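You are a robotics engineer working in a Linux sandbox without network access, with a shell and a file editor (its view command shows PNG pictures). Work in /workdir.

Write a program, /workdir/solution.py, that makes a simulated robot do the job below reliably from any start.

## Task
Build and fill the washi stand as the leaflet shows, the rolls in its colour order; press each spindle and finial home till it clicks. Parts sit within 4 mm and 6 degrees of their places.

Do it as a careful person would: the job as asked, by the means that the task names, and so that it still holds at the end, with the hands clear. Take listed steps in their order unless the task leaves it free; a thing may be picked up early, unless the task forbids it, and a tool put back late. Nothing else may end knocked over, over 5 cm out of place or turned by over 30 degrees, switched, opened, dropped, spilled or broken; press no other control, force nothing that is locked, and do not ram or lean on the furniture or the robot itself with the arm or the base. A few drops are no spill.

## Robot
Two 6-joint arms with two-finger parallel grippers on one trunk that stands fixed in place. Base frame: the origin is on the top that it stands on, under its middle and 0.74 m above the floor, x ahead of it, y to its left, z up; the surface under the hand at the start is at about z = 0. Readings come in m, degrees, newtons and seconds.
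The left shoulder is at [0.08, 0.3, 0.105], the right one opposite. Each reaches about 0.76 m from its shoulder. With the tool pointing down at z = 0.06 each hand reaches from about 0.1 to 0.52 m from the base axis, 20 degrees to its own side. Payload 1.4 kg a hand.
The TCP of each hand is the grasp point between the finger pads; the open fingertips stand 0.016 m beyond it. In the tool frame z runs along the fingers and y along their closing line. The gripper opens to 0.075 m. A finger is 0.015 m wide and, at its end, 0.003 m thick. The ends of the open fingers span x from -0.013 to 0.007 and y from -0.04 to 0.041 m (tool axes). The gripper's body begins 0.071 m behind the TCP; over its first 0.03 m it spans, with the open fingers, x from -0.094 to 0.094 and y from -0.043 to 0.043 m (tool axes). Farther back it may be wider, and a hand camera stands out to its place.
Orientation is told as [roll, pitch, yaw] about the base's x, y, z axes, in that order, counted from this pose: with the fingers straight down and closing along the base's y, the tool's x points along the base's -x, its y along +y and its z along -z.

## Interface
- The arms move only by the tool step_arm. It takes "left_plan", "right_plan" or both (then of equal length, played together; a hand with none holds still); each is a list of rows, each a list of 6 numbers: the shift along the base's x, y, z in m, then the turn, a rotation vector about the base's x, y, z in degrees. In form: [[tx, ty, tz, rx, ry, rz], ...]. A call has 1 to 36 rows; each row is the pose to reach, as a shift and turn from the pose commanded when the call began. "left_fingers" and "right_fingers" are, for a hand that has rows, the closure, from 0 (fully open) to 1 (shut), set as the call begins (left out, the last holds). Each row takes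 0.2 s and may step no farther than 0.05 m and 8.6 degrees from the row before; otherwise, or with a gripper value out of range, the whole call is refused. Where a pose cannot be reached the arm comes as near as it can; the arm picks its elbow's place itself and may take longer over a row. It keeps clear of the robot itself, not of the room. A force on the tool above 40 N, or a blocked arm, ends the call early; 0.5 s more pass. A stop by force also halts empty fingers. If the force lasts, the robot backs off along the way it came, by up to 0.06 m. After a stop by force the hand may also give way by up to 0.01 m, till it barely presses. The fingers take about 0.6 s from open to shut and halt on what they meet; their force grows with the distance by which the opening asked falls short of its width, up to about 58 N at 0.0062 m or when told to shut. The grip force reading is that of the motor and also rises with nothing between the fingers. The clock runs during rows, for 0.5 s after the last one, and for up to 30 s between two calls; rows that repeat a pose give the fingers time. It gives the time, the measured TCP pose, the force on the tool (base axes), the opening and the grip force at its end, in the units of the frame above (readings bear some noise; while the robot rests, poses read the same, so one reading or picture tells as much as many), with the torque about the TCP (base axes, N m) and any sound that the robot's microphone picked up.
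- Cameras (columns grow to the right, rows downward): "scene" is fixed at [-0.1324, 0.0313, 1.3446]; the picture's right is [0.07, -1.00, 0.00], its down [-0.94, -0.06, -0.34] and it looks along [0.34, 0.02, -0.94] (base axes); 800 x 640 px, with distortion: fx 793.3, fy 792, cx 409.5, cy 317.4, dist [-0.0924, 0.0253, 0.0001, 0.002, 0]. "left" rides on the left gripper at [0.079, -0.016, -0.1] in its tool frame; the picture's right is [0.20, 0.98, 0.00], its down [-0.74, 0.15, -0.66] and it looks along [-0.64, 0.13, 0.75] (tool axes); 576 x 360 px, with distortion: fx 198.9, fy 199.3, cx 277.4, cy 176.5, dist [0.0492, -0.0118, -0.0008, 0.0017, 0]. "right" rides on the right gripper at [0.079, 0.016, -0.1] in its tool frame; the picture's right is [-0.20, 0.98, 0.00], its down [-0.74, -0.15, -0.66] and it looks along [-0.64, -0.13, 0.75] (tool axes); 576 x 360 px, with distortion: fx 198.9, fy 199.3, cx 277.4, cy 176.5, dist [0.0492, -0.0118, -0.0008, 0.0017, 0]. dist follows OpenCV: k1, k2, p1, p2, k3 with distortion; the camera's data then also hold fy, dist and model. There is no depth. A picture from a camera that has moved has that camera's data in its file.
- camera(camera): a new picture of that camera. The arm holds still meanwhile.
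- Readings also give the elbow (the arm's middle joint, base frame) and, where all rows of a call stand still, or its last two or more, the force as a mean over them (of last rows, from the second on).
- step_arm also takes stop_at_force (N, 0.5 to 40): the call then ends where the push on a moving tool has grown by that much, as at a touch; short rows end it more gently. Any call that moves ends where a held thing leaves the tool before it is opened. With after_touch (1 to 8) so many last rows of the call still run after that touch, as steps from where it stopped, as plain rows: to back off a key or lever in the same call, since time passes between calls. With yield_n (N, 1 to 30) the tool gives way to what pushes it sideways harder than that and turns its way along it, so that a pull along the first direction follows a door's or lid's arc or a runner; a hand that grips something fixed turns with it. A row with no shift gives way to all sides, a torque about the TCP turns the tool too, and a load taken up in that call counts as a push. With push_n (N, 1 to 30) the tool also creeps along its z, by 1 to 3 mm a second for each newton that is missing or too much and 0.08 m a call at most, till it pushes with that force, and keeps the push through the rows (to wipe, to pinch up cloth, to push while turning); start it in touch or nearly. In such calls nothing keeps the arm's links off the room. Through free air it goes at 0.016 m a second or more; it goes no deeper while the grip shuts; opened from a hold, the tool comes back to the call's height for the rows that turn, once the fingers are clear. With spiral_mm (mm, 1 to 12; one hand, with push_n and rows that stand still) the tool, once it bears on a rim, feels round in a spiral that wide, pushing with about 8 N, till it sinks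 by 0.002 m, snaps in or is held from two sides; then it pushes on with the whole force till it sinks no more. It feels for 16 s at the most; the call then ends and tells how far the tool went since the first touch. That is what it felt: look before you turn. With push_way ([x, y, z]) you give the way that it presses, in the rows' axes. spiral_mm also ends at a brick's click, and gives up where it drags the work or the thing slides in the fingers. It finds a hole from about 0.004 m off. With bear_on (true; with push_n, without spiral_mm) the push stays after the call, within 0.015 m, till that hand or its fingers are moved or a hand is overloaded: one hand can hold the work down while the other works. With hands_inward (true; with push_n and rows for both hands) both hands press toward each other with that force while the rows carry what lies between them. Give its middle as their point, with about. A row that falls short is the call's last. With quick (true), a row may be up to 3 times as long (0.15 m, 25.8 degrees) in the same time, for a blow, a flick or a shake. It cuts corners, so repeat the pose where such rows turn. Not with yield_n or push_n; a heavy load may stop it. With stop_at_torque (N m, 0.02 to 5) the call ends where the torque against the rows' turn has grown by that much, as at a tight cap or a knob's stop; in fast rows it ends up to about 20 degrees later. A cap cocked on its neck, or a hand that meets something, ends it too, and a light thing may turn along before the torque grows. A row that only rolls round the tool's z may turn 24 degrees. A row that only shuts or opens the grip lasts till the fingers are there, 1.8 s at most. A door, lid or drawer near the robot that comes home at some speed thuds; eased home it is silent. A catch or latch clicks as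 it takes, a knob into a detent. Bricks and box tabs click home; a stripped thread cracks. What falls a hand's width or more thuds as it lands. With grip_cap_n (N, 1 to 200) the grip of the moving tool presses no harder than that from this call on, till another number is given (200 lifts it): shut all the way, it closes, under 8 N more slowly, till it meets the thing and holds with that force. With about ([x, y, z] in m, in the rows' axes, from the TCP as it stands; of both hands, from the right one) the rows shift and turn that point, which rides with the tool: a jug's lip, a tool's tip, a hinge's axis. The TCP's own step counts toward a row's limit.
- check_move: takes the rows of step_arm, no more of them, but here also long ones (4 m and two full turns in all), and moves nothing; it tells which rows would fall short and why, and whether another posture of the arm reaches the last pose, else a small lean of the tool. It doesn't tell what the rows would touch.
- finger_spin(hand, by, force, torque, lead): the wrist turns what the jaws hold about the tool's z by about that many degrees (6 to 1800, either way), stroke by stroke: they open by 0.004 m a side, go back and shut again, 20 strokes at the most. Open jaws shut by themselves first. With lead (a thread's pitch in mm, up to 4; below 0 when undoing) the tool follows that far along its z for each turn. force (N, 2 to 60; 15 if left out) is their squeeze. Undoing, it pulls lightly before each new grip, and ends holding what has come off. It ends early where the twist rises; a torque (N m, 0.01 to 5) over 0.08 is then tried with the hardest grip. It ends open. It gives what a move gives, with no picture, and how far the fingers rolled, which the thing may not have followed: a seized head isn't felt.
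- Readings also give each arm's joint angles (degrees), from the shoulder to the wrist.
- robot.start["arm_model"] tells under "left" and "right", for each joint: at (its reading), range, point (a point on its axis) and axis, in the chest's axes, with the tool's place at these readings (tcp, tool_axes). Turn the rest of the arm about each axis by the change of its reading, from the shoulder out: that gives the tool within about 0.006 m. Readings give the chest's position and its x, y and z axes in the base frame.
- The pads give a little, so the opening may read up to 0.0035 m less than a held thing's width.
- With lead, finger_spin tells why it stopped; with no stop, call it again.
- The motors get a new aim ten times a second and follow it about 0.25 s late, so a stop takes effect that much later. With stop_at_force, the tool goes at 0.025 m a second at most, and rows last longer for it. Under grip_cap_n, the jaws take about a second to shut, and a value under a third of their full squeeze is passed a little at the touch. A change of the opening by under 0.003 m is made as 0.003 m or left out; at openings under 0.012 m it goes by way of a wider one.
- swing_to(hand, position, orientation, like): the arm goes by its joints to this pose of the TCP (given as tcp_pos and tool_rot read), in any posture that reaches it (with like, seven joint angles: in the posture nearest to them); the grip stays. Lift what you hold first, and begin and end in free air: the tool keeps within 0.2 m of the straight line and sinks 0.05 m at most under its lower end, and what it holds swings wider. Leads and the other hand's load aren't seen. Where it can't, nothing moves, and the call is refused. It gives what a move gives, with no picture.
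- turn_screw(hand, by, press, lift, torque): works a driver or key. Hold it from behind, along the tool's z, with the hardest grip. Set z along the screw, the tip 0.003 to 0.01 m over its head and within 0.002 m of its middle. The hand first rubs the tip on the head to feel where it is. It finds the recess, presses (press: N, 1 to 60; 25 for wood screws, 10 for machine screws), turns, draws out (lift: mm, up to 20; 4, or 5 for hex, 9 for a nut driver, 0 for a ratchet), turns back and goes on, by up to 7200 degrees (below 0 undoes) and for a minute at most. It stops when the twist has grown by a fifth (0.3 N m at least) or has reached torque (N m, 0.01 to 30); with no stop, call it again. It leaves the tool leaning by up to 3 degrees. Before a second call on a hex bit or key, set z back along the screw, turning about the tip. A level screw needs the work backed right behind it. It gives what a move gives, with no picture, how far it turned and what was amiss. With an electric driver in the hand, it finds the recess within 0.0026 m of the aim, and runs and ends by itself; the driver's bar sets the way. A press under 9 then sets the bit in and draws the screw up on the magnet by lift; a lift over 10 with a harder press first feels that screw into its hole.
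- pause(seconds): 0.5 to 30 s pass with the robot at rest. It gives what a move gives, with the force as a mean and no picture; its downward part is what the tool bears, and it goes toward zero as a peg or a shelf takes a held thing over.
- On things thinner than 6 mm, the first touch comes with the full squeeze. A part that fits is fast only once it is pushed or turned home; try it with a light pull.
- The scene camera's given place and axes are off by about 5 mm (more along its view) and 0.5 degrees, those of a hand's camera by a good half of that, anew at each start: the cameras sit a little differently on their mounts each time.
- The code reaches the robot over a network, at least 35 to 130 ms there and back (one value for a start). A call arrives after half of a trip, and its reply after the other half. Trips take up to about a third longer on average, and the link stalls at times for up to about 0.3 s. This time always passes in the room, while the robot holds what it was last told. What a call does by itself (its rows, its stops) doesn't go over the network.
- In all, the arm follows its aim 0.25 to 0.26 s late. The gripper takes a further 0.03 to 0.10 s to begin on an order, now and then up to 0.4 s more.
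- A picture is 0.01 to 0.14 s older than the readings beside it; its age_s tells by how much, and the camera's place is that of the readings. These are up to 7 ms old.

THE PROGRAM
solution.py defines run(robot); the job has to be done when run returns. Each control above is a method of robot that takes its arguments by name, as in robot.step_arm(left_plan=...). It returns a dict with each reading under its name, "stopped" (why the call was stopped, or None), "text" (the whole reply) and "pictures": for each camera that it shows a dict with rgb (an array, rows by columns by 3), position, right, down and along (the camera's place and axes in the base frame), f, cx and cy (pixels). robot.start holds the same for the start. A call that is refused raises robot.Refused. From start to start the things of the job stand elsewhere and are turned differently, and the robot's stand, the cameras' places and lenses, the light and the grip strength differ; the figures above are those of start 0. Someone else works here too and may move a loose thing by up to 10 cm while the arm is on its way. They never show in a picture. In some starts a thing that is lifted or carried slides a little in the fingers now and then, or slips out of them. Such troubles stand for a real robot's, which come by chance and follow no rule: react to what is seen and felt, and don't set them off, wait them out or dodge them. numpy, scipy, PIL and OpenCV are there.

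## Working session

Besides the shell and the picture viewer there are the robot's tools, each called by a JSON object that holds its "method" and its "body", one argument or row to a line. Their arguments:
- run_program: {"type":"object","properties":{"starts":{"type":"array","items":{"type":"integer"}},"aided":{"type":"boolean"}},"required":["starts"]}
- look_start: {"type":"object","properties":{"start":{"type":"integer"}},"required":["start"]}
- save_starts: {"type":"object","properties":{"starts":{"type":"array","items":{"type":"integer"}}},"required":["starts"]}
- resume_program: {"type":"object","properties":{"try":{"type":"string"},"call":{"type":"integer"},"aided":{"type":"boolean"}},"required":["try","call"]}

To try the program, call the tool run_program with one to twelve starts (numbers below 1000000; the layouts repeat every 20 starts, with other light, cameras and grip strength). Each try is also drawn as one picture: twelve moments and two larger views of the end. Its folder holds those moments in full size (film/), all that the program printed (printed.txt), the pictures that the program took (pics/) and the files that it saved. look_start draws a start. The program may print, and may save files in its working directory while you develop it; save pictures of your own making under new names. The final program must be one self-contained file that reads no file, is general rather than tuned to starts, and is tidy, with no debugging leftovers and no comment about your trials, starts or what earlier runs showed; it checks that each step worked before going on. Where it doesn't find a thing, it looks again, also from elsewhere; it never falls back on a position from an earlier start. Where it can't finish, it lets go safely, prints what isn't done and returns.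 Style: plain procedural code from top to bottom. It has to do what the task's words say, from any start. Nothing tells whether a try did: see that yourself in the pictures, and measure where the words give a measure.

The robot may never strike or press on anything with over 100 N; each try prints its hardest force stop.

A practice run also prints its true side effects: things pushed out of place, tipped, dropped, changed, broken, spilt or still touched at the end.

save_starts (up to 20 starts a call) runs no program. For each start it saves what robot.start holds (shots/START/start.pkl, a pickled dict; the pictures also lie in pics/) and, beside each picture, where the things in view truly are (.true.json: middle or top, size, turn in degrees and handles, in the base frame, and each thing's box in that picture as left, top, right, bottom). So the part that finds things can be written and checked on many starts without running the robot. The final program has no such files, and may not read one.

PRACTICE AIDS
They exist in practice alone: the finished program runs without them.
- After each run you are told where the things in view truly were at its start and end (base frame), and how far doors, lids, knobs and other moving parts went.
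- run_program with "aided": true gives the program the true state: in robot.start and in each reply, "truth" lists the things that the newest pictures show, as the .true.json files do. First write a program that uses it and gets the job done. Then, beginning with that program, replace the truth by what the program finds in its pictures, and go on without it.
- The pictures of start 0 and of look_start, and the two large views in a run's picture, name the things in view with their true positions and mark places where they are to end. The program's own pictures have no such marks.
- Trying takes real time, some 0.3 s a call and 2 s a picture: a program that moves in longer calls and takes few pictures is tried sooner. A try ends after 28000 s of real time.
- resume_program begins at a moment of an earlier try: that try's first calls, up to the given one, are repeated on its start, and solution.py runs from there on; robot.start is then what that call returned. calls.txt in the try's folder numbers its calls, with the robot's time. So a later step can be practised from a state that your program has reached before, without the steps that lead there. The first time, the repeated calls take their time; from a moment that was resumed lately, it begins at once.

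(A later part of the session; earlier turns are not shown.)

```bash
cd /workdir; sed -n 201,400p src/35_finding.py; cat src/40_motion.py
```

```text
              for heading in np.radians(np.arange(0, 360, 15))
              for slant in ((1.3, 1.57, 1.84) if name in SPINDLES else (0.2, 0.5, 0.9))]
    poses = []
    for spot in spots:
        spot, tries = spot + (eye - spot) * (0.03 - spot[2]) / (eye - spot)[2], []
        for pose in frame(spot) @ slants if np.linalg.norm((spot - centre)[:2]) < reach + 0.03 else ():
            edges = visible_edges(view, part_outline(name, pose, eye)[::2], part_solids(name, pose))
            if len(edges) > 20:
                seen = sample(grain, project(view, edges[:, 0] + shifts[:, None])).reshape(len(shifts), -1)
                merit = seen @ grain_wanted(*as_seen(view, edges)[1:]).ravel() / len(edges)
                tries.append((merit.max(), frame(shifts[merit.argmax()]) @ pose))
        poses += [pose for _, pose in sorted(tries, key=lambda pair: -pair[0])[:3]]
    return poses


def fit_propped(view, name, pose, solids):
    """Fit a part that may lean any way, and slide it along the line of sight till it just touches."""
    result = fit_part(view, name, pose, spread_of(8, [3, 3, 5]), solids)
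    sight = unit(view['camera'][:3, 3] - middle_of(name, result['pose']))
    slides = frame(np.outer(np.linspace(-0.007, 0.007, 15), sight))
    clear = distance_to(place(slides @ result['pose'], part_surface(name)[0]),
                        solids + [TABLE, leaflet()]).min(1) > -0.001
    slide = slides[clear.argmax() or 7]
    colour = colour_match(view, name, result['pose'], solids)
    sure = (result['count'] > 70 and result['merit'] > 0.52 and result['share'] > 0.62 and colour > 0.6
            and clear.argmax() > 0)
    return dict(result, pose=slide @ result['pose'], motion=slide @ result['motion'], colour=colour,
                score=sure * (result['merit'] - 0.3) * colour * result['count'])


def find_part(view, name, centre, reach, lie, mirages):
    """The best fit of a part within reach of a centre, away from its mirages."""
    view, solids = seeking(view, name), table_solids(but=[name])
    if lie == PROPPED:
        poses = propped_poses(view, name, centre, reach, solids)
    else:
        poses = seeds(view, name, centre, reach, solids, lie == ODD)
        if name in SPINDLES:
            holes = [rack_pose(y) for y in ([-0.075, 0, 0.075] if lie == ODD else [0] * (name == 'tall'))]
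            poses += [turned_over(name, pose) for pose in poses if lie == USUAL]
            poses += [hole for hole in holes if np.linalg.norm(hole[:2, 3] - centre[:2]) < reach]
        elif kind_of(name) == 'roll' and name in world['handled']:
            poses += hanging_poses(view, name, centre, reach, solids)
        poses = [start for pose in poses for start in on_a_step(name, pose)]
    for other, spot in mirages:
        if other.split()[0] == name.split()[0]:
            poses = [pose for pose in poses if np.linalg.norm(middle_of(name, pose) - spot) > 0.02]
    fits = [(fit_propped if lie == PROPPED else fit_resting)(view, name, pose, solids) for pose in poses]
    return max(fits, key=lambda result: result['score'], default={'score': 0})


def in_plain_view(view, name, pose):
    points, solids = place(pose, part_surface(name)[0]), view['blockers'] + table_solids(but=[name])[1:]
    return np.mean(in_picture(view, points) & ~hidden(points, view['camera'][:3, 3], solids, 0.002)) > 0.7


def spot_parts(view, names, centre, reach, lie=USUAL, mirages=()):
    """Search a picture for parts and note those that it shows, the surest first."""
    fits = {name: find_part(view, name, centre, reach, lie, mirages) for name in names}
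    found = []
    while fits:
        name = max(fits, key=lambda name: fits[name]['score'])
        best = fits.pop(name)
        if best['score'] < 5:
            break
        world['parts'][name] = best['pose']
        found.append(name)
        for other, result in fits.items():
            if result['score'] and np.linalg.norm(middle_of(other, result['pose'])
                                                  - middle_of(name, best['pose'])) < 0.08:
                fits[other] = find_part(view, other, centre, reach, lie, mirages)
    return found


def review(view, centre, reach):
    """Bring what is known of the loose parts around a centre up to date; give those left unconfirmed."""
    near = {name: world['parts'].pop(name) for name in loose_parts() if name in world['parts']
            and np.linalg.norm((middle_of(name, world['parts'][name]) - centre)[:2]) < reach - 0.01}
    names = [name for name in loose_parts() if name not in world['parts'] or name in SPINDLES[:2]]
    spot_parts(view, names, centre, reach)
    unconfirmed = []
    for name, pose in near.items():
        middle = middle_of(name, pose)
        twins = [twin for twin in (FINIALS.values() if kind_of(name) == 'finial' else [name])
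                 if twin in names and twin not in world['parts']]
        if not twins or distance_to(middle, table_solids()[3:]) < 0.004:
            continue
        if in_plain_view(view, name, pose):
            mistaken = [other for other in loose_parts()
                        if other not in names and kind_of(other) == kind_of(name)]
            if (spot_parts(view, twins[:1], middle, 0.03, ODD) or spot_parts(view, mistaken, middle, 0.02)
                    or spot_parts(view, twins[:1], middle, 0.01, PROPPED)):
                continue
            faint = fit_resting(seeking(view, name), name, pose, table_solids())
            if faint['merit'] < 0.25 or faint['merit'] + faint['colour'] < 0.8:
                continue
        world['parts'][twins[0]] = pose
        unconfirmed.append(twins[0])
    return unconfirmed


def sweep(view, outline, around, reach, degrees, grid):
    """The level pose, of a grid of them around one, in which an outline lies best on the picture."""
    outline = outline[::len(outline) // 150 + 1]
    grain = cv2.GaussianBlur(view['grain'], (0, 0), 3)
    offsets = np.arange(-reach, reach, grid)
    best, found = -1e9, around
    for yaw in np.radians(np.arange(-degrees, degrees + 1, 3)):
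        for ahead in offsets:
            pose = frame([ahead, 0, 0]) @ around @ frame(0 * UP, spin(2, yaw))
            edges = carried(pose, outline)
            points = edges[:, 0] + np.outer(offsets, [0, 1, 0])[:, None]
            seen = sample(grain, project(view, points)) * in_picture(view, points)[..., None]
            merit = seen.reshape(len(offsets), -1) @ grain_wanted(*as_seen(view, edges)[1:]).ravel()
            if merit.max() > best:
                best, found = merit.max(), frame([0, offsets[merit.argmax()], 0]) @ pose
    return found


def fit_level(view, edges, pivot, degrees, millimetres):
    """Fit edges that can only slide and turn on the table."""
    return fit(view, lambda motion: carried(motion, edges), pivot,
               spread_of([0.001, 0.001, degrees], [millimetres, millimetres, 0.001]))


def find_board(view):
    """Place the board and the base by the scene camera's picture, and true up that camera."""
    board = sweep(view, board_outline(np.eye(4)), frame([0.35, 0, 0]), 0.25, 12, 0.01)
    world['board'], world['base'] = board, board @ frame([BASE_AHEAD, 0, 0])
    edges = visible_edges(view, np.vstack([board_outline(board), base_outline(world['base'])]),
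                          table_solids())
    motion = fit_level(view, edges, board[:3, 3], 2, 8)['motion']
    world['board'], world['base'] = motion @ world['board'], motion @ world['base']
    edges = carried(motion, edges)
    full = fit(view, lambda motion: carried(motion, edges), board[:3, 3], spread_of(0.5, [3, 3, 10]))
    view['camera'] = world['scene camera'] = inverse(full['motion']) @ view['camera']
    return full['share'] > 0.5


def stand_outline(eye):
    """The edges of the base and of the spindles that are home in it."""
    return np.vstack([base_outline(world['base'])] + [part_outline(size, world['parts'][size], eye)
                                                      for size in SPINDLES if size in world['fitted']])


def fit_stand(view, degrees, millimetres):
    edges = visible_edges(view, stand_outline(view['camera'][:3, 3]), table_solids())
    return fit_level(view, edges, world['base'][:3, 3], degrees, millimetres)


def move_stand(motion):
    world['base'] = motion @ world['base']
    for name in world['fitted']:
        world['parts'][name] = motion @ world['parts'][name]


def follow_stand(view):
    """If the stand is not where it was, find where the picture shows it; tell whether it had moved."""
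    here = fit_stand(view, 0.5, 1.5)
    if here['count'] < 80 or here['merit'] > 0.35:
        return False
    motion = sweep(view, base_outline(np.eye(4)), world['base'], 0.12, 45, 0.005) @ inverse(world['base'])
    move_stand(motion)
    there = fit_stand(view, 2, 4)
    moved = there['count'] > 80 and there['merit'] > max(here['merit'] + 0.2, 0.45)
    move_stand(there['motion'] if moved else inverse(motion))
    return moved


def look(robot, hand):
    """A picture from a hand's camera, with that camera's true pose."""
    view = make_view(hand, robot.camera(camera=hand)['pictures'][hand])
    note_pose(hand, view['camera'] @ inverse(arms[hand]['given']))
    settle_view(view, hand)
    if arms[hand]['trued'] and follow_stand(view):
        settle_view(view, hand)
    if arms[hand]['trued'] and view['astray'] and not arms[hand]['holds']:
        arms[hand]['trued'] = False
        raise Failed(f'the {hand} camera does not see the board where it should be')
    return add_colours(view)


def scene_view(picture):
    view = make_view('scene', picture)
    view['blockers'] = arm_solids('left') + arm_solids('right')
    if 'scene camera' in world:
        view['camera'] = world['scene camera']
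        follow_stand(view)
    elif not find_board(view):
        del world['scene camera']
        raise Failed('the board is not seen')
    eye = view['camera'][:3, 3]                 # it may ride on the mast, which then hides nothing
    view['blockers'] += [solid for solid in furniture() if distance_to(eye, [solid]) > 0.05]
    return add_colours(view)


# ---------------------------------------------------------------- keeping clear

def skin(corners, spacing):
    """Points spread over the surface of a convex piece."""
    points = []
    for triangle in corners[ConvexHull(corners).simplices]:
        count = int(np.linalg.norm(triangle - triangle[[1, 2, 0]], axis=1).max() / 0.002) + 1
        points += [np.array([a, b, count - a - b]) @ triangle / count
                   for a in range(count + 1) for b in range(count + 1 - a)]
    kept, points = list(corners), np.array(points)
    gaps = np.linalg.norm(points[:, None] - corners, axis=-1).min(1)
    while gaps.max() > spacing:
        kept.append(points[gaps.argmax()])
        gaps = np.minimum(gaps, np.linalg.norm(points - kept[-1], axis=1))
    return np.array(kept)


FINGER_SKIN = np.vstack([skin(piece, spacing) for piece, spacing
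                         in zip(gripper_pieces(0), (0.005, 0.007, 0.011))])
PALM_SKIN = skin(gripper_pieces(0)[-1], 0.018)


def hand_balls(hand, opening, holds=None):
    """The hand, its camera and what it holds, as balls (x, y, z, radius) in the tool frame."""
    finger = FINGER_SKIN + [0, opening / 2, 0]
    points = np.vstack([finger, finger * [1, -1, 1], PALM_SKIN])
    if holds:
        rims = [circle(z * UP, r)[::6, 0] for z0, z1, r0, r1 in SECTIONS[kind_of(holds[0])]
                for z, r in zip(np.linspace(z0, z1, 4), np.linspace(r0, r1, 4))]
        points = np.vstack([points, place(holds[1], np.vstack(rims))])
    camera = np.array([0.086, -0.017 * SIDE[hand], -0.106])
    stalk = [np.r_[point, 0.01] for point in np.linspace([0, 0, -0.1], camera, 5)]
    motor = [(-CRANK, 0, z, 0.04) for z in (-0.12, -0.15, -0.18)]
    return np.vstack([np.column_stack([points, np.zeros(len(points))]), stalk, motor,
                      np.r_[camera, CAMERA_R]])


def room_solids(hand, other_tool=None):
    """All that a hand has to keep clear of beside the known things of the job."""
    unknown = [rack_pose(0)] if 'tall' in missing_parts() else []
    return ([TABLE] + furniture() + arm_solids(OTHER[hand], other_tool)
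            + [solid for pose in unknown for solid in part_solids('tall', pose)])


def guard_gap(hand, tools, opening):
    """For each tool pose, how much nearer to its own body the robot would let the hand come."""
    balls = np.array([(x, side * (y + 500 * opening), z, radius) for side in (1, -1)
                      for x, y, z, radius in [(-3, 0, -1, 8), (-7, 10, -61, 14), (-75, 4, -66, 21)]]
                     + [(81, -20 * SIDE[hand], -121, 12)]) / 1000
    tools = as_read(hand, tools)
    own = arm_chain(hand, arm_joints(hand, tools))[1][..., None, :, :]
    points = np.concatenate([place(tools, balls[:, :3]), own[..., 2, :]], -2)
    radii = np.r_[balls[:, 3], 0.065]
    other = arm_chain(OTHER[hand], parked_joints(OTHER[hand]))[1]
    rods = [(links[..., 0, :], links[..., 1, :], 0.053) for links in (own, other)]
    rods += [(0 * UP, 0.024 * UP, 0.061), (0 * UP, 0.088 * UP, 0.037), (0 * UP, MAST_TOP, 0.028)]
    for y in (0.3, -0.3):
        rods += [((0.064, y - 0.078, 0.038), (0.064, y + 0.078, 0.038), 0.044),
                 ((0.069, y, 0), (0.069, y, 0.143), 0.042)]
    gaps = []
    for start, end, radius in rods:
        way, out = np.subtract(end, start), points - start
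        share = np.clip((out * way).sum(-1) / (way * way).sum(-1), 0, 1)
        gaps.append(np.linalg.norm(out - share[..., None] * way, axis=-1) - radius - radii)
    return np.min(gaps, (0, -1))


def leeway(hand, tools, opening):
    """Degrees left to the nearest joint limit, or less where the hand nears the robot's body."""
    return np.minimum(joint_room(arm_joints(hand, tools)), 4 + 600 * guard_gap(hand, tools, opening))


def clearance(hand, tools, balls, solids):
    """For each tool pose, the least gap between the hand or its forearm and the solids."""
    if not len(tools):
        return np.zeros(0)
    links = arm_chain(hand, arm_joints(hand, tools))[1]
    forearm = np.concatenate([np.linspace(links[:, 1], links[:, 2], 6, axis=1), links[:, 3:]], 1)
    points = np.concatenate([place(tools, balls[:, :3]), forearm], 1)
    return (distance_to(points, solids) - np.r_[balls[:, 3], [0.045] * 7]).min(1)


# ---------------------------------------------------------------- moving

def as_plan(hand, poses, origin=None):
    """The rows that take a hand through poses, as it would read them, from where it is or an origin."""
    origin = arms[hand]['read'] if origin is None else origin
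    steps = np.array([difference(pose, origin) for pose in poses])
    return {hand + '_plan': np.hstack([steps[:, 3:], np.degrees(steps[:, :3])]).tolist()}


def send(robot, hand, poses, origin=None, **options):
    reply = take_readings(robot.step_arm(**as_plan(hand, poses, origin), **options))
    arms[hand]['hemmed in'] = 'would meet' in reply['text']
    if arms[hand]['holds'] and arms[hand]['opening'] < arms[hand]['gripped'] - 0.005:
        lose(hand)
    return reply


def lose(hand):
    """Note that a part has left the fingers, and where."""
    name, held = arms[hand]['holds']
    arms[hand]['holds'] = None
    world['parts'].pop(name, None)
    world['last seen'][name] = middle_of(name, true_tool(hand) @ held)
    raise Failed('it slipped from the fingers')


def closure(opening):
    return float(np.clip(1 - opening / FULL_OPENING, 0, 1))


def set_fingers(robot, hand, opening, force=200):
    return send(robot, hand, [arms[hand]['read']], grip_cap_n=force, **{hand + '_fingers': closure(opening)})


def in_strides(poses, stride):
    """So few of a dense run of poses that no row is much longer than the stride or 7 degrees."""
    turns = np.linalg.norm(turn_of(poses[1:, :3, :3] @ np.swapaxes(poses[:-1, :3, :3], 1, 2)), axis=1)
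    shifts = np.linalg.norm(np.diff(poses[:, :3, 3], axis=0), axis=1)
    gone = np.r_[0, np.cumsum(np.maximum(shifts / stride, turns / np.radians(7)))]
    count = int(gone[-1]) + 1
    return poses[np.abs(gone[:, None] - np.linspace(0, gone[-1], count + 1)[1:]).argmin(0)]


def through(corners, count):
    return np.vstack([np.linspace(a, b, count) for a, b in zip(corners, corners[1:])])


def route(hand, goal, opening):
    """Joint angles to pass on a way to the goal that keeps clear of everything."""
    arm = arms[hand]
    start, end = arm_joints(hand, true_tool(hand)), arm_joints(hand, goal)
    opening = max(opening, arm['opening'])
    balls, solids = hand_balls(hand, opening, arm['holds']), table_solids() + room_solids(hand)
    ends = np.array([true_tool(hand), goal])

    def gaps(tools):
        return np.minimum(clearance(hand, tools, balls, solids), guard_gap(hand, tools, opening))

    at_ends = gaps(ends) - 0.003
    lift, chance = np.radians([0, -1, 0, 0, 0, 0]), np.random.default_rng(0)
    ways = [[start, start + a * lift, end + b * lift, end]
            for a in (0, 6, 12, 20, 30) for b in (0, 6, 12, 20, 30)]
    for scatter in chance.normal(size=(150, 6)) * [0.4, 0.3, 0.4, 0.4, 0.4, 0.4]:
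        middle = np.clip((start + end) / 2 + 15 * lift + scatter, JOINT_LOW + 0.1, JOINT_HIGH - 0.1)
        ways.append([start, start + 8 * lift, middle, end + 8 * lift, end])
    ways.sort(key=lambda way: np.linalg.norm(np.diff(way, axis=0), axis=1).sum())
    for margin in (0.03, 0.015, 0.004):
        for way in ways:
            tools = in_strides(arm_chain(hand, through(way, 100))[0], 0.02)
            away = np.linalg.norm(tools[:, None, :3, 3] - ends[:, :3, 3], axis=-1)
            needed = np.minimum((at_ends + 0.15 * away).min(1), margin)
            if all((gaps(tools[k::3]) > needed[k::3]).all() for k in range(min(3, len(tools)))):
                return way
    raise Failed(f'the {hand} arm has no clear way')


def readings_along(hand, way, count):
    """A dense run of the poses that a hand should read along a way."""
    joints = joints_for(hand, arm_chain(hand, through(way, count))[0])
    return arm_chain(hand, np.clip(joints, JOINT_LOW + 0.01, JOINT_HIGH - 0.01))[0]


def is_free(robot, hand, poses):
    """Whether the robot would let a hand pass through these poses without meeting itself."""
    return 'would meet' not in robot.check_move(**as_plan(hand, poses))['text']


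def is_in_reach(robot, hand, poses, origin):
    """Whether a hand that was last sent to the origin can be sent all the way through these poses."""
    return 'fall short' not in robot.check_move(**as_plan(hand, poses, origin))['text']


def is_allowed(robot, hand, above, tool, spare):
    """Whether there is a way down to a tool pose, with so much to spare toward the robot's body."""
    try:
        poses = in_strides(readings_along(hand, route(hand, above, 0), 100), 0.02)
    except Failed:
        return False
    around = frame(spare * np.array([(1, 0, 0), (0, 1, 0), (-1, 0, 0), (0, -1, 0), (1, 0, 0)]))
    return is_free(robot, hand, [*poses[np.linspace(0, len(poses) - 1, 24).round().astype(int)],
                                 *around @ as_read(hand, above), *around @ as_read(hand, tool)])


def back_away(robot, hand):
    """Take a hand that has come too near the robot's body a little way off, where it is let."""
    arm = arms[hand]
    shifts = frame(0.025 * unit(np.array([(x, y, z) for x in (-1, 0, 1) for y in (-1, 0, 1)
                                          for z in (0.1, 1)])))
    tools = shifts @ true_tool(hand)
    gaps = clearance(hand, tools, hand_balls(hand, arm['opening'], arm['holds']),
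                     table_solids() + room_solids(hand))
    for k in np.argsort(-5 * np.minimum(gaps, 0.003) - guard_gap(hand, tools, arm['opening'])):
        if is_free(robot, hand, [shifts[k] @ arm['read']]):
            send(robot, hand, [shifts[k] @ arm['read']] * 2)
            return


def travel(robot, hand, goal, opening=None):
    """Take a hand through free air to a pose, first straight up if it is among things."""
    arm = arms[hand]
    if arm['hemmed in']:
        back_away(robot, hand)
    lifts = raised(true_tool(hand), np.arange(0, 0.13, 0.01))
    gaps = clearance(hand, lifts, hand_balls(hand, arm['opening'], arm['holds']),
                     table_solids() + room_solids(hand))
    clear = (np.minimum(gaps, 0.01) - (leeway(hand, lifts, arm['opening']) < 0)).argmax()
    if clear:
        glide(robot, hand, lifts[clear])
    fingers = {} if opening is None else {hand + '_fingers': closure(opening)}
    way = route(hand, goal, opening or 0)
    poses, origin = in_strides(readings_along(hand, way, 400), 0.04), arm['read']
    calls = len(poses) // 22 + 1                # so that no call turns the hand by half a turn
    for rows in np.array_split(np.concatenate([poses, poses[-1:]]), calls):
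        reply, origin = send(robot, hand, rows, origin, **fingers), rows[-1]
        if reply['stopped']:
            send(robot, hand, [arm['read']] * 3)
            raise Failed(f"the {hand} arm was stopped: {reply['stopped']}")
        if np.linalg.norm(difference(origin, arm['read'])[3:]) > 0.03:
            raise Failed(f'the {hand} arm did not get there')


def glide(robot, hand, goal, stride=0.02, **options):
    """Take a hand straight to a pose."""
    read = arms[hand]['read']
    change = difference(arm_chain(hand, joints_for(hand, goal))[0], read)
    count = int(max(np.linalg.norm(change[3:]) / stride, np.linalg.norm(change[:3]) / 0.1)) + 1
    shares = np.minimum(np.arange(1, min(count + 2, 37)) / count, 1)
    return send(robot, hand, [nudge(change * share, read[:3, 3]) @ read for share in shares], **options)


def settle(robot, hand, goal, within=0.001, tries=6):
    """Correct a hand's pose till the soft joints have brought it to the goal."""
    for _ in range(tries):
        off = difference(goal, true_tool(hand))
        if np.linalg.norm(off[3:] * [1, 1, 0.6]) < within and np.linalg.norm(off[:3]) < 0.02:
            return
        glide(robot, hand, goal)


def shift(robot, hand, height):
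    """Move a hand's command straight up or down, wherever the hand has got to."""
    count = int(abs(height) / 0.02) + 1
    shares = np.minimum(np.arange(1, count + 2) / count, 1)
    return send(robot, hand, raised(arms[hand]['read'], height * shares))


def parked_joints(hand):
    """A drawn-in posture, swung away from the stand."""
    swing = SIDE[hand] * np.clip(0.3 + 3 * SIDE[hand] * world['board'][1, 3], 0.3, 0.9)
    return np.r_[swing, np.radians([-28, 118, 72, 0, 0])]


def parked(hand):
    return arm_chain(hand, parked_joints(hand))[0]


def park(robot, hand):
    if np.linalg.norm(difference(parked(hand), true_tool(hand))[3:]) > 0.03:
        travel(robot, hand, parked(hand))


def viewpoint(hand, spot, distance, swing=0.0):
    """A tool pose with room around it from which the hand's camera sees a spot, or None."""
    outward = np.arctan2(spot[1] - 0.3 * SIDE[hand], spot[0] - 0.06)
    turns, tilts, extra = np.mgrid[-0.9:0.91:0.3, -0.1:0.9:0.15, 0:0.13:0.04].reshape(3, -1)
    tools = frame(spot, tool_axes(outward + swing + turns, tilts)) @ frame(np.outer(distance + extra, -UP))
    solids = table_solids() + room_solids(hand, parked(OTHER[hand]))
    gap = clearance(hand, tools, hand_balls(hand, FULL_OPENING), solids)
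    possible = (leeway(hand, tools, FULL_OPENING) > 10) & (gap > 0.035)
    neighbours = [solid for solid in table_solids()[3:] if distance_to(spot, [solid]) > 0.02]
    blocked = hidden((tools @ arms[hand]['mount'])[:, :3, 3], spot, neighbours, 0.015)
    cost = np.abs(turns) + np.abs(tilts - 0.2) + 8 * extra + blocked
    return tools[possible][cost[possible].argmin()] if possible.any() else None
```

```bash
cd /workdir; cat src/50_grips.py; cat src/70_run.py
```

```text
# ---------------------------------------------------------------- choosing a grip

PINCH = np.array([-0.003, 0, 0.0117])           # the point of the tool that goes on a part's axis
PAD = np.array([(6.5, 0, -30), (6.5, 0, 18), (-9, 0, 17), (-48, 0, -30)]) / 1000
LEANS = np.radians(np.r_[-140:-60:10, -60:61:5, 70:141:10])
WIDE, NARROW = 0.016, 0.008                     # how much wider than a part the fingers open
HOVER = 0.055


def grips_at(heights, leans, width, against):
    """Tool poses on a part: where on its axis, how far leaning from it, and what speaks against each."""
    heights = np.broadcast_to(heights, leans.shape)
    return {'poses': frame(np.outer(heights, UP), tool_axes(0, leans)) @ frame(-PINCH),
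            'width': width, 'against': against}


def peg_grips(shoulder, way, length, radius):
    """Grips on a spindle's tenon or stud that keep the fingers just off its shoulder."""
    leans = LEANS[np.abs(np.cos(LEANS)) < 0.7]
    finger = (through(PAD, 40) - PINCH) @ np.swapaxes(tool_axes(0, leans), 1, 2)
    back = -way * finger[..., 2]
    off = np.where(np.abs(finger[..., 0]) < SPINDLE_R, back, -1).max(1) + 0.002
    begins = off - np.where(np.abs(finger[..., 0]) < 0.001, back, -1).max(1)
    covered = length - begins
    good = covered > 0.0065
    return grips_at(shoulder + way * off[good], leans[good], 2 * radius, 0.1 + 0.002 / covered[good])


def end_grips(name):
    """Grips on a spindle from end to end."""
    poses = frame(middle_of(name, np.eye(4)), spin(0, np.radians([90, -90]))) @ frame(-PINCH)
    return {'poses': poses, 'width': TENON + BODY[name] + STUD, 'against': 0.1}


def wall_grips():
    """Grips on a roll's wall, with one finger in its bore."""
    leans, width = np.radians(np.arange(5, 41, 5)), ROLL_R - ROLL_BORE + 0.003
    poses = grips_at(0.004, leans, width, 0)['poses']
    return {'poses': np.vstack([frame([0, side * (ROLL_R - width / 2), 0]) @ poses for side in (1, -1)]),
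            'width': width, 'against': 0.65}


def grip_sets(name):
    """The usual grips on a part, then others for tight spots; the narrow ones serve only to shift it."""
    if name in SPINDLES:
        against = 0.2 * np.minimum(LEANS**2, 1)
        sets = [grips_at(min(0.7 * BODY[name], 0.048), LEANS, width_of(name), against),
                grips_at(0.4 * BODY[name], LEANS, width_of(name), against + 0.2), end_grips(name),
                peg_grips(0, -1, TENON, TENON_R[name]), peg_grips(BODY[name], 1, STUD, STUD_R)]
        return [grips for grips in sets if grips['width'] + NARROW < FULL_OPENING]
    tips = np.maximum(0.0053 * np.cos(LEANS) + 0.0095 * np.abs(np.sin(LEANS)), 0.005)
    lowest, against = SECTIONS[kind_of(name)][0][0] + 0.0022 + tips, 0.4 * np.minimum(LEANS**2, 1)
    sets = [grips_at(lowest, LEANS, width_of(name), against),
            grips_at(lowest + 0.003, LEANS, width_of(name), against + 0.25)]
    return sets + [wall_grips()] * (kind_of(name) == 'roll')


def backed_off(tool, distance):
    """The tool drawn back as nearly upward as it can go in the plane of its fingers."""
    across = tool[..., :3, 1]
    return frame(distance * unit(UP - across[..., 2:] * across)) @ tool


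def best_turns(hand, name, pose, grips, margins, rise):
    """For each grip on a part in this pose: the best tool pose round the part, its merit and opening.

    A merit near 1 is ample room for the joints and the hand, one below 0 is none.
    """
    tools = pose @ TURNS @ grips['poses'][:, None]
    ends = np.array([tools, backed_off(tools, rise)])
    room = joint_room(arm_joints(hand, ends.reshape(-1, 4, 4))).reshape(ends.shape[:3]).min(0)
    possible = (room > 4) & (tools[..., 2, 2] < -0.45) & (np.abs(tools[..., 2, 1]) < 0.65)
    ease = np.minimum(room / 14, 1) + room / 400 - 0.4 * np.abs(tools[..., 2, 1])
    for other, bad in world['bad grips']:
        ease -= 0.4 * (other == hand) * (np.linalg.norm((tools - bad) * [1, 1, 1, 15], axis=(-2, -1)) < 0.6)
    solids = table_solids(but=[name]) + room_solids(hand, parked(OTHER[hand]))
    merit, openings = np.full(room.shape, -1.0), np.zeros(room.shape)
    for margin in margins:
        balls = hand_balls(hand, grips['width'] + margin)
        balls[:, 3] += 0.03 * np.linalg.norm(balls[:, :3] * [1, 0, 1] - [0, 0, 0.017], axis=1)
        free = possible & (merit.max(1, keepdims=True) < np.maximum(ease - 0.25, 0.01))
        guard = np.zeros(room.shape)
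        guard[free] = guard_gap(hand, ends[:, free], grips['width'] + margin).min(0)
        free &= guard > -0.005
        free[free] = clearance(hand, tools[free], balls, solids) > 0
        gap = np.minimum(*(clearance(hand, backed_off(tools[free], back), balls, solids)
                           for back in (0.004, 0.018)))
        value = (np.minimum(gap / 0.005, 1) + ease[free] - 1 - 0.2 * (margin != margins[0])
                 - 50 * np.maximum(0.022 - guard[free], 0))
        value = np.where(gap > 0, np.maximum(value, 0.01 * np.exp(value)), -1)
        openings[free] = np.where(value > merit[free], grips['width'] + margin, openings[free])
        merit[free] = np.maximum(merit[free], value)
    best = np.arange(len(tools)), merit.argmax(1)
    return {'tools': tools[best], 'merit': merit[best], 'opening': openings[best]}


def ways_at(name, pose, grips, margins=(WIDE, NARROW), rise=HOVER):
    return {hand: best_turns(hand, name, pose, grips, margins, rise) for hand in SIDE}


def best_move(grips, taking, leaving, favoured=None):
    """The hand and grip that do best both where a part is taken and where it is left."""
    moves = []
    for hand in SIDE:
        merit = np.minimum(taking[hand]['merit'], leaving[hand]['merit'])
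        merit = np.where(merit > 0, np.maximum(merit - grips['against'], merit / 100), -1)
        k = merit.argmax()
        moves.append({'hand': hand, 'merit': merit[k], 'tool': taking[hand]['tools'][k], 'rest': None,
                      'opening': taking[hand]['opening'][k], 'width': grips['width']})
    return max(moves, key=lambda move: move['merit'] * (1.08 if move['hand'] == favoured else 1))


def free_poses(name):
    """Poses in which a part can rest on open, level ground; roomy ones near the stand first."""
    spots = np.mgrid[0.14:0.45:0.02, -0.3:0.31:0.02, 0:1].reshape(3, -1).T + [0, world['board'][1, 3], 0]
    spots[:, 2] = ground(spots)
    level = np.ptp(ground(spots[:, None] + circle(0 * UP, 0.035)[::10, 0]), axis=1) == 0
    gap = distance_to(spots + 0.015 * UP, table_solids(but=[name])[1:] + furniture())
    far = np.linalg.norm(spots - seat_of('medium')[:3, 3] * [1, 0.5, 1], axis=1)
    worth = np.minimum(gap, 0.08) + 4 * spots[:, 2] - 0.1 * far
    chosen = []
    for k in np.argsort(-worth):
        if level[k] and gap[k] > 0.045 and all(np.linalg.norm(spots[k] - spot) > 0.05 for spot in chosen):
            chosen.append(spots[k])
    poses = resting_poses(name, False)[::2]
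    if kind_of(name) == 'finial':
        poses += resting_poses(name, True)[1:]
    pairs = sorted(((a, b) for a in range(min(len(chosen), 12)) for b in range(len(poses))),
                   key=lambda pair: pair[0] // 3 + 9 * (pair[1] > 0 and name not in SPINDLES))
    return [frame(chosen[a]) @ poses[b] for a, b in pairs]


def best_take(name, pose):
    """The merit of the best way to take hold of a part at all."""
    takings = [(grips, ways_at(name, pose, grips)) for grips in grip_sets(name)]
    return max(best_move(grips, taking, taking)['merit'] for grips, taking in takings)


def plan_move(name, favoured=None, aside=False):
    """How to take a part: straight to its place or, where no grip serves both, to a resting pose."""
    sets, (seat, rise) = grip_sets(name), place_of(name)
    takings, seatings, best = [], [], {'merit': -1}
    for grips in sets:
        takings.append(ways_at(name, world['parts'][name], grips))
        if grips['width'] == width_of(name) and not aside:
            seatings.append(ways_at(name, seat, grips, (NARROW,), rise + 0.015))
            move = best_move(grips, takings[-1], seatings[-1], favoured)
            best = move if move['merit'] > best['merit'] else best
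            if best['merit'] > 0.4:
                return best
    reachable = [best_move(grips, taking, taking)['merit'] for grips, taking in zip(sets, takings)]
    for pose in free_poses(name) if max(reachable) > best['merit'] else []:
        onward = 1 if aside else best_move(sets[0], ways_at(name, pose, sets[0]), seatings[0])['merit']
        for grips, taking, merit in zip(sets, takings, reachable):
            if min(merit, 0.5 * onward) > max(best['merit'], 0):
                move = best_move(grips, taking, ways_at(name, pose, grips, (NARROW,)), favoured)
                if min(move['merit'], 0.5 * onward) > best['merit']:
                    best = dict(move, merit=min(move['merit'], 0.5 * onward), rest=pose)
        if best['merit'] > min(0.35, 0.8 * max(reachable)):
            break
    return best


def centred(name, pose):
    """A part's pose in the tool frame once the closing fingers have squared it up."""
    squared = frame_along(0 * UP, pose[:3, 2] * ([0, 1, 0] if abs(pose[1, 2]) > 0.7 else [1, 0, 1]))
    middle = middle_of(name, pose)
    by_wall = kind_of(name) == 'roll' and abs(middle[1]) > 0.012
    return frame(middle * [1, by_wall, 1] - middle_of(name, squared)) @ squared


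def length_held(name, pose):
    """How long a piece of a part's thick middle lies between the pads, given its pose in the tool frame."""
    low, high = max(SECTIONS[kind_of(name)], key=lambda section: min(section[2:]))[:2]
    axis = place(pose, np.outer(np.linspace(low, high, 60), UP))
    between_pads = hull(np.vstack([PAD + [0, 1, 0], PAD - [0, 1, 0]]))
    return (high - low) * np.mean(distance_to(axis, [between_pads]) < 0)


def tool_for(hand, pose, like):
    """The tool pose, near the given one, that brings the held part to this pose."""
    part = like @ arms[hand]['holds'][1]
    swing = np.cross(part[:3, 2], pose[:3, 2])
    swing = unit(swing) * np.arctan2(np.linalg.norm(swing), part[:3, 2] @ pose[:3, 2])
    return nudge(np.r_[swing, pose[:3, 3] - part[:3, 3]], part[:3, 3]) @ like


# ---------------------------------------------------------------- the job

def press_home(robot, name, hand):
    """Press a part that sits in its place till it clicks, with a new grip where that is needed."""
    for again in range(3):
        if world['clicked']:
            break
        seat = place_of(name)[0]
        if name in held_parts() and (again or strain(hand, true_tool(hand), seat[:3, 3]) > 0.075):
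            let_go(robot, hand, raised(seat, 0.002), 0.04)
        if name not in held_parts():
            hand = grip_to_press(robot, name)
        press(robot, hand)
        if not world['clicked']:
            world['bad grips'].append((hand, true_tool(hand)))
    if not world['clicked']:
        raise Failed('it does not click')
    if name in held_parts():
        let_go(robot, hand, place_of(name)[0], 0.045)
    return hand


def make_room(robot, name):
    """If a part can hardly be gripped, deal first with the neighbour that is most in the way."""
    parts, gains = world['parts'], {}
    now = max(best_take(name, parts[name]), 0)
    for other in loose_parts() if now < 0.25 else []:
        if other != name and other in parts and apart(parts[other], parts[name]) < 0.16:
            there = parts[other]
            parts[other] = raised(there, 1)
            gains[other] = best_take(name, parts[name]) - now + 0.17 * (other == 'tall')
            parts[other] = there
    other = max(gains, key=gains.get, default=None)
    if other is None or gains[other] < 0.2:
        return False
    if other == 'tall':                         # the spindles may go in in any order
        add_part(robot, other)
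    else:
        locate(robot, other)
        put_down(robot, *take(robot, other, aside=True))
    return True


def free_hands(robot):
    for hand in SIDE:
        if arms[hand]['holds']:
            put_down(robot, hand)


def add_part(robot, name):
    """Get one part to its place and see it there, trying again when something goes wrong."""
    troubles, offered = [], False
    for _ in range(16):
        try:
            offered, hand = offered and name not in held_parts(), world['hand']
            free_hands(robot)
            offered = offered and is_on_stand(robot, name)
            if not offered:
                locate(robot, name)
                if (troubles or name in SPINDLES[:2]) and make_room(robot, name):
                    continue
                hand, rest = take(robot, name)
                if rest is not None:
                    put_down(robot, hand, rest)
                    continue
                offered = True
                (thread_roll if kind_of(name) == 'roll' else start_in)(robot, hand)
            if kind_of(name) != 'roll':
                hand = press_home(robot, name, hand)
            if not (is_in_place(look(robot, hand), name) or is_on_stand(robot, name)):
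                raise Failed('it is not seen in its place')
            world['fitted'].append(name)
            world['clicked'] = False
            return
        except (Failed, robot.Refused) as why:
            print(f'{name}: {why}')
            troubles.append(str(why))
            if troubles.count(str(why)) > 4:
                break
    raise Failed(f'{name} could not be put in its place')


def run(robot):
    take_readings(robot.start)
    for hand in SIDE:
        fit_mount(make_view(hand, robot.start['pictures'][hand]), hand)
    try:
        spot_parts(scene_view(robot.start['pictures']['scene']), PARTS, world['board'][:3, 3], 0.7)
        locate(robot, 'tall')                   # it stands high, so its place must be sure from the first
        search(robot, PARTS)
    except (Failed, robot.Refused) as why:
        print(f'First survey: {why}')
    try:
        if 'scene camera' not in world:
            overview(robot)
        for name in PARTS:
            if name not in world['fitted']:
                add_part(robot, name)
        print('The stand is built and filled.')
    except (Failed, robot.Refused) as why:
        print(f'Stopped: {why}. Not done:', ', '.join(name for name in PARTS if name not in world['fitted']))
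    for hand in SIDE:
        try:
            free_hands(robot)
            park(robot, hand)
        except (Failed, robot.Refused) as why:
            print(f'The {hand} arm could not be drawn in: {why}')
```

```bash
cd /workdir; cat src/60_handling.py
```

```text
# ---------------------------------------------------------------- looking for parts

def ready(robot, hand):
    """Get the other arm out of the way and, if need be, learn this arm's errors at the base."""
    park(robot, OTHER[hand])
    if arms[hand]['trued']:
        return
    arms[hand]['doubt'], looks, agreeing = FIRST_DOUBT, 0, 0
    for distance, swing in [(0.18, 0), (0.12, 0.7), (0.12, -0.7), (0.15, 0.3), (0.15, -0.3), (0.22, 0)]:
        tool = viewpoint(hand, seat_of('medium')[:3, 3], distance, swing)
        if tool is None:
            continue
        travel(robot, hand, tool)
        expected = true_tool(hand)
        if look(robot, hand)['settled']:
            looks, agreeing = looks + 1, agreeing + 1 if apart(true_tool(hand), expected) < 0.009 else 0
        if looks >= 3 and agreeing >= 2:
            arms[hand]['trued'] = True
            return
    overview(robot)                             # the stand may have been moved
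    raise Failed(f'the {hand} camera does not make out the board')


def look_at(robot, spot, distance, swing=0.0):
    """A view of a spot from the nearer hand that can get one, or None."""
    for hand in sorted(SIDE, key=lambda hand: -SIDE[hand] * spot[1]):
        tool = viewpoint(hand, spot, distance, swing)
        if tool is not None:
            ready(robot, hand)
            travel(robot, hand, tool, FULL_OPENING)
            return look(robot, hand)
    return None


def overview(robot):
    """A view from the scene camera with both arms drawn in."""
    for hand in SIDE:
        park(robot, hand)
    return scene_view(robot.camera(camera='scene')['pictures']['scene'])


def search(robot, wanted):
    """Look for parts where they were last, from the scene camera, then all over with the hands."""
    middle = world['board'][:3, 3]
    lasts = [world['last seen'].pop(name) * [1, 1, 0] for name in wanted if name in world['last seen']]
    spots = [np.array([x, y, 0]) for y in middle[1] + np.array([0.36, 0.12, -0.12, -0.36])
             for x in (0.12, middle[0] - 0.03, middle[0] + 0.16)]
    for spot, swing in ([(spot, 0) for spot in lasts] + [(None, 0)]
                        + [(spot, swing) for swing in (0, 0.8, -0.8) for spot in spots]):
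        if not set(wanted) & set(missing_parts()):
            break
        if spot is None:
            view, spot, reach = overview(robot), middle, 0.7
        else:
            view, reach = look_at(robot, spot, 0.17, swing), 0.2
        for lie in () if not view else (USUAL, ODD) if view['name'] == 'scene' else (USUAL, ODD, PROPPED):
            names = [name for name in missing_parts() if lie == USUAL or name in world['handled'] or swing]
            spot_parts(view, names, spot, reach, lie, world['mirages'])
    return not set(wanted) & set(missing_parts())


def check_on(view, name):
    """Review the surroundings of a part and tell whether it is seen about where it was thought to be."""
    before = middle_of(name, world['parts'][name])
    unconfirmed, twin = review(view, before, 0.15), name
    if kind_of(name) == 'finial':               # they are all alike, so the nearest one gets the name
        twins = [twin for twin in FINIALS.values() if twin in loose_parts() and twin in world['parts']]
        twin = min(twins, default=name,
                   key=lambda twin: np.linalg.norm(middle_of(twin, world['parts'][twin]) - before))
        poses = {new: world['parts'].pop(old) for new, old in {name: twin, twin: name}.items()
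                 if old in world['parts']}
        world['parts'].update(poses)
    if name not in world['parts']:
        world['mirages'].append((name, before))
        return False
    return twin not in unconfirmed and np.linalg.norm(middle_of(name, world['parts'][name]) - before) < 0.03


def is_in_place(view, name):
    """Whether the picture shows a part, by its outline and its colour, within 4 mm of its place."""
    view, solids = seeking(view, name), table_solids(but=[name])
    found = fit_part(view, name, place_of(name)[0], spread_of([1.5, 1.5, 0.1], 1.2), solids,
                     0.5 * (kind_of(name) == 'finial'))
    colour = colour_match(view, name, found['pose'], solids)
    return (found['merit'] > 0.45 and colour > 0.35 and found['merit'] + colour > 1.1
            and np.linalg.norm(found['step'][3:]) < 0.004)


def is_on_stand(robot, name):
    """Look for a part in its place, from more than one side if need be, and note the outcome."""
    seat = place_of(name)[0]
    for swing in (0, 0.8, -0.8):
        view = look_at(robot, seat[:3, 3], 0.09, swing)
        if view and is_in_place(view, name):
            world['parts'][name] = place_of(name)[0]
            return True
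    if name in world['parts'] and np.linalg.norm(world['parts'][name][:3, 3] - seat[:3, 3]) < 0.02:
        world['last seen'][name] = world['parts'].pop(name)[:3, 3]
    return False


# ---------------------------------------------------------------- taking and leaving

def close_on(robot, hand, name, tool, width, excess=0.002):
    """From just above a part, go down round it and grip it; it may feel wider by the excess."""
    settle(robot, hand, backed_off(tool, 0.018), 0.0015)
    for slack in (0.012, 0.007, 0.005, 0.004):
        glide(robot, hand, tool)
        off = difference(true_tool(hand), tool)[3:]
        if off[2] > slack:
            shift(robot, hand, 0.04)
            raise Failed('the fingers do not get down round it')
        if np.linalg.norm(off * [1, 1, 0.6]) < 0.0012:
            break
    set_fingers(robot, hand, 0, 200 if kind_of(name) != 'roll' else 18 if width == width_of(name) else 7)
    world['handled'].add(name)
    if not -0.0045 < arms[hand]['opening'] - width < excess:
        set_fingers(robot, hand, width + WIDE)
        raise Failed('the fingers did not close on it')
    arms[hand].update(holds=(name, centred(name, inverse(true_tool(hand)) @ world['parts'][name])),
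                      gripped=arms[hand]['opening'])


def locate(robot, name):
    """Find a part and make sure of it, and of what lies around it, from straight above."""
    for swing in (0, 0.3, -0.6, 0.9, -1.2, 1.5):
        if not search(robot, [name]):
            world['mirages'].clear()
            raise Failed('it is nowhere to be seen')
        view = look_at(robot, middle_of(name, world['parts'][name]), 0.1, swing)
        if view and check_on(view, name):
            return
    if name in world['parts']:
        world['mirages'].append((name, middle_of(name, world['parts'].pop(name))))
    raise Failed('it could not be made out from close by')


def off_feet(spot):
    """The level shift that takes a part at this spot far enough from the arms' feet to be lifted."""
    out = spot * [1, 1, 0] - [0.064, np.sign(spot[1]) * np.clip(abs(spot[1]), 0.222, 0.378), 0]
    return unit(out) * max(0.073 - np.linalg.norm(out), 0)


def take(robot, name, aside=False):
    """Pick up a located part; give the hand, and the pose to leave it in unless it goes to its place."""
    for spare in np.linspace(0.006, 0.001, 10):
        move = plan_move(name, world['hand'], aside)
        if move['merit'] < 0:
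            raise Failed('no grip on it is within reach')
        hand, above = move['hand'], backed_off(move['tool'], 0.045)
        world['bad grips'].append((hand, move['tool']))
        ready(robot, hand)
        set_fingers(robot, hand, move['opening'])
        if is_allowed(robot, hand, above, move['tool'], spare):
            break
    else:
        raise Failed('the robot is in its own way')
    world['hand'] = hand
    travel(robot, hand, above)
    view = look(robot, hand)
    for refit in (fit_resting, fit_propped):
        found = refit(seeking(view, name), name, world['parts'][name], table_solids(but=[name]))
        if (found['score'] > 3 or found['merit'] > 0.55) and np.linalg.norm(found['step'][3:]) < 0.008:
            break
    else:
        check_on(view, name)
        raise Failed('it is not where it was')
    world['parts'][name] = found['pose']
    close_on(robot, hand, name, found['motion'] @ move['tool'], move['width'])
    world['bad grips'].pop()
    world['clicked'] = False
    away = off_feet(middle_of(name, found['pose']))
    if away.any():
        glide(robot, hand, frame(away + 0.005 * UP) @ true_tool(hand))
    glide(robot, hand, raised(true_tool(hand), HOVER))
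    measure_hold(look(robot, hand), hand, 3)
    return hand, move['rest']


def measure_hold(view, hand, doubt=1):
    """Measure how the part sits between the fingers; tell how far it had shifted, or None if unseen."""
    name, held = arms[hand]['holds']
    view = seeking(dict(view, blockers=gripper_solids(view['tool'], arms[hand]['opening'])), name)
    fits = []
    for degrees, millimetres, bonus in [(doubt, 0.5 * doubt, 0.22), (6, 3, 0), (12, 5, 0)]:
        spread = spread_of([0.6, degrees, 0.6], [millimetres, 0.5, millimetres], view['tool'][:3, :3])
        found = fit_part(view, name, view['tool'] @ held, spread, table_solids(),
                         pivot=place(view['tool'], PINCH))
        colour = colour_match(view, name, found['pose'], table_solids())
        fits.append(dict(found, worth=found['merit'] + found['share'] + colour + bonus))
    best = max(fits, key=lambda found: found['worth'])
    if best['share'] < 0.4:
        return None
    arms[hand]['holds'] = name, inverse(view['tool']) @ best['pose']
    return np.linalg.norm(best['step'] * [0.03, 0.03, 0.03, 1, 1, 1])


def leaving_tool(hand, pose, rise):
    """The best tool pose that brings the part, as it is held now, to this pose, or None."""
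    name, held = arms[hand]['holds']
    for higher in (0, 0.002, 0.005):
        grips = {'poses': inverse(held)[None], 'width': arms[hand]['gripped']}
        ways = best_turns(hand, name, raised(pose, higher), grips, (NARROW,), rise)
        if ways['merit'][0] > 0:
            return ways['tools'][0]
    return None


def let_go(robot, hand, pose, rise):
    name = arms[hand]['holds'][0]
    arms[hand]['holds'], world['parts'][name] = None, pose
    set_fingers(robot, hand, arms[hand]['gripped'] + NARROW + 0.002)
    glide(robot, hand, backed_off(true_tool(hand), rise))


def put_down(robot, hand, wanted=None):
    """Lay the held part on open ground, in the wanted pose if that can be done."""
    name = arms[hand]['holds'][0]
    for pose in ([] if wanted is None else [wanted]) + free_poses(name):
        tool = leaving_tool(hand, pose, HOVER)
        if tool is None:
            continue
        travel(robot, hand, raised(tool, 0.04))
        view = look(robot, hand)
        measure_hold(view, hand)
        review(view, pose[:3, 3], 0.12)
        if distance_to(middle_of(name, pose), table_solids()[1:]) < 0.04:
            continue
        tool = tool_for(hand, pose, tool)
        settle(robot, hand, raised(tool, 0.008), 0.002)
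        glide(robot, hand, tool)
        return let_go(robot, hand, pose, HOVER)
    put_down_anyhow(robot, hand)


def put_down_anyhow(robot, hand):
    """Let go of the held part just over open ground, however it sits in the fingers."""
    name, held = arms[hand]['holds']
    balls = hand_balls(hand, arms[hand]['opening'] + WIDE, arms[hand]['holds'])
    for pose in free_poses(name):
        tools = frame(pose[:3, 3]) @ TURNS @ frame(0 * UP, TOOL_DOWN)
        tools = raised(tools, ground(pose[:3, 3]) + 0.003 - place(tools[0], balls[:, :3])[:, 2].min())
        gap = clearance(hand, tools, balls, table_solids() + room_solids(hand))
        room = leeway(hand, tools, arms[hand]['opening'] + WIDE) * (gap > 0.001)
        if room.max() > 10:
            travel(robot, hand, raised(tools[room.argmax()], 0.03))
            settle(robot, hand, tools[room.argmax()], 0.002, 3)
            return let_go(robot, hand, true_tool(hand) @ held, HOVER)
    raise Failed('there is no place to lay it down')


# ---------------------------------------------------------------- putting on

def aim(robot, hand, offset, tool):
    """Look at the stand and at the held part, and bring the part to an offset from its place."""
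    name = arms[hand]['holds'][0]
    for _ in range(4):
        before = world['base']
        view = look(robot, hand)
        stand, shifted = fit_stand(view, 0.3, 1), measure_hold(view, hand)
        if shifted is None or stand['merit'] < 0.25:
            raise Failed('it or the stand is not seen clearly')
        move_stand(stand['motion'])
        if length_held(*arms[hand]['holds']) < 0.0055:
            raise Failed('it has slid to the fingertips')
        if shifted < 0.003 and np.abs(world['base'] - before).max() < 0.01:
            tool = tool_for(hand, frame(offset) @ place_of(name)[0], tool)
            settle(robot, hand, tool, 0.001 if kind_of(name) == 'roll' else 0.0006)
            return tool
        tool = bring_over(robot, hand)
    raise Failed('it keeps shifting')


def bring_over(robot, hand):
    seat, rise = place_of(arms[hand]['holds'][0])
    tool = leaving_tool(hand, seat, rise + 0.015)
    if tool is None:
        raise Failed('it sits too badly in the fingers')
    tool = tool_for(hand, raised(seat, rise + 0.015), tool)
    travel(robot, hand, tool)
    return tool


def off_place(hand):
    """The offset of the held part from its place."""
    name, held = arms[hand]['holds']
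    return (true_tool(hand) @ held - place_of(name)[0])[:3, 3]


def pressing(hand, tool, point, force):
    """Where to send a hand that is held up in a pose for its soft joints to press down at a point."""
    give = joint_torques(hand, tool, point) / JOINT_STIFFNESS
    return arm_chain(hand, arm_joints(hand, tool) + np.asarray(force)[..., None] * give)[0]


def sink(robot, hand, height, force):
    """Lower the held part toward a height, with so much force at most; tell how far it falls short."""
    start = arms[hand]['read']
    give = joint_torques(hand, start, (start @ arms[hand]['holds'][1])[:3, 3]) / JOINT_STIFFNESS
    depth = off_place(hand)[2] - height
    path = joints_for(hand, raised(true_tool(hand), -np.linspace(0, depth, int(abs(depth) / 0.006) + 2)[1:]))
    poses = arm_chain(hand, path[[*range(len(path)), -1]])[0]
    stopped, origin = send(robot, hand, poses)['stopped'], poses[-1]
    for push in range(2, force + 1, 2):
        poses = arm_chain(hand, path[[-1, -1]] + push * give)[0]
        if stopped or off_place(hand)[2] < height + 0.002 or not is_in_reach(robot, hand, poses, origin):
            break
        stopped, origin = send(robot, hand, poses, origin)['stopped'], poses[-1]
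    short = off_place(hand)[2] - height
    if not stopped and apart(origin, arms[hand]['read']) > 0.012:
        # Ease off, or the arm would spring down when the fingers open.
        send(robot, hand, np.linspace(origin, arms[hand]['read'], 5)[1:], origin)
    return short


def thread_roll(robot, hand):
    """Slide the held roll down its spindle and leave it there."""
    name = arms[hand]['holds'][0]
    tool, rise = bring_over(robot, hand), place_of(name)[1]
    for _ in range(3):
        tool = aim(robot, hand, rise * UP, tool)
        seat = place_of(name)[0]
        tips = place(tool_for(hand, seat, tool), hand_balls(hand, arms[hand]['opening'])[:, :3])[:, 2].min()
        if (sink(robot, hand, rise - STUD - 0.008, 6) < 0.004
                and sink(robot, hand, 0.001 + max(BASE_TOP + 0.001 - tips, 0), 0) < 0.009):
            return let_go(robot, hand, seat, rise + 0.02)
        settle(robot, hand, tool_for(hand, raised(seat, rise + 0.008), tool), 0.003)
    raise Failed('it catches on the spindle')


def start_in(robot, hand):
    """Set the held spindle into its hole, or the held finial onto its stud, with light touches.

    Each touch is made where the hole most likely is after the misses so far.
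    """
    tool, rise = bring_over(robot, hand), place_of(arms[hand]['holds'][0])[1]
    tool, rim = aim(robot, hand, (rise + 0.008) * UP, tool), rise
    spots = np.mgrid[-10:11, -10:11, 0:1].reshape(3, -1).T * 0.0005
    odds = np.exp(-(spots**2).sum(1) / 0.0025**2 - (spots @ tool[:3, 1])**2 / 0.002**2)
    for _ in range(14):
        tool = aim(robot, hand, spots[odds.argmax()] + (rim + 0.003) * UP, tool)
        sink(robot, hand, rim - 0.005, 0)
        touch = off_place(hand)
        rim = np.clip(touch[2], rise - 0.002, rise + 0.004)
        entered = max(rise, rim - 0.001) - 0.003
        for radius in (0.003, 0.006):
            if off_place(hand)[2] > entered - 0.001:
                feel_round(robot, hand, radius)
        if off_place(hand)[2] < entered and sink(robot, hand, 0.002, 4) < 0.6 * rise - 0.002:
            return
        odds *= 1 - 0.9 * np.exp(-((spots - touch)[:, :2]**2).sum(1) / 0.0012**2)
        shift(robot, hand, 0.011)
    raise Failed('it does not go in')


def feel_round(robot, hand, radius):
    """Move the hand's command once round a level circle."""
    angles = np.linspace(0, 2.2 * np.pi, 13)
    shifts = radius * np.column_stack([np.cos(angles), np.sin(angles), 0 * angles])
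    send(robot, hand, frame(np.vstack([shifts, np.zeros((2, 3))])) @ arms[hand]['read'])


def strain(hand, tool, point):
    """How ill a tool pose suits pressing at a point: the wrist's lever, plus any want of room."""
    lever = np.abs(joint_torques(hand, tool, point)[..., 3:]).max(-1)
    return lever + 0.01 * np.maximum(6 - leeway(hand, pressing(hand, tool, point, 30), 0.03), 0)


def grip_to_press(robot, name):
    """Take hold of a part that sits loose in its place, in the way that loads a wrist least."""
    seat, grips, moves = place_of(name)[0], grip_sets(name)[0], []
    for hand, ways in ways_at(name, seat, grips).items():
        worth = np.minimum(ways['merit'], 0.7) - 8 * strain(hand, ways['tools'], seat[:3, 3])
        k = np.where(ways['merit'] > 0, worth, -9).argmax()
        if ways['merit'][k] > 0:
            bonus = 0.15 * (hand == world['hand'])
            moves.append((worth[k] + bonus, hand, ways['tools'][k], ways['opening'][k]))
    if not moves:
        raise Failed('no grip on it is within reach')
    _, hand, tool, opening = max(moves, key=lambda move: move[0])
    ready(robot, hand)
    travel(robot, hand, raised(tool, 0.045), opening)
    view = look(robot, hand)
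    move_stand(fit_stand(view, 0.3, 1)['motion'])
    if not is_in_place(view, name):
        raise Failed('it has not stayed in its place')
    tool = place_of(name)[0] @ inverse(seat) @ tool
    close_on(robot, hand, name, raised(tool, 0.002), grips['width'], 0.004)
    return hand


def press(robot, hand):
    """Press the held part straight down, harder and harder, till it clicks; then ease off."""
    start = origin = arms[hand]['read']
    point = (start @ arms[hand]['holds'][1])[:3, 3]
    sunk, force = frame(-UP * np.clip(off_place(hand)[2], 0, 0.005)), 0
    while not world['clicked'] and force < 36:
        poses = sunk @ pressing(hand, start, point, [force + 3, force + 6, force + 6])
        if not is_in_reach(robot, hand, poses, origin):
            break
        if send(robot, hand, poses, origin)['stopped']:
            return
        force, origin = force + 6, poses[-1]
    send(robot, hand, sunk @ pressing(hand, start, point, [*range(force - 6, -1, -6), 0]), origin)
```

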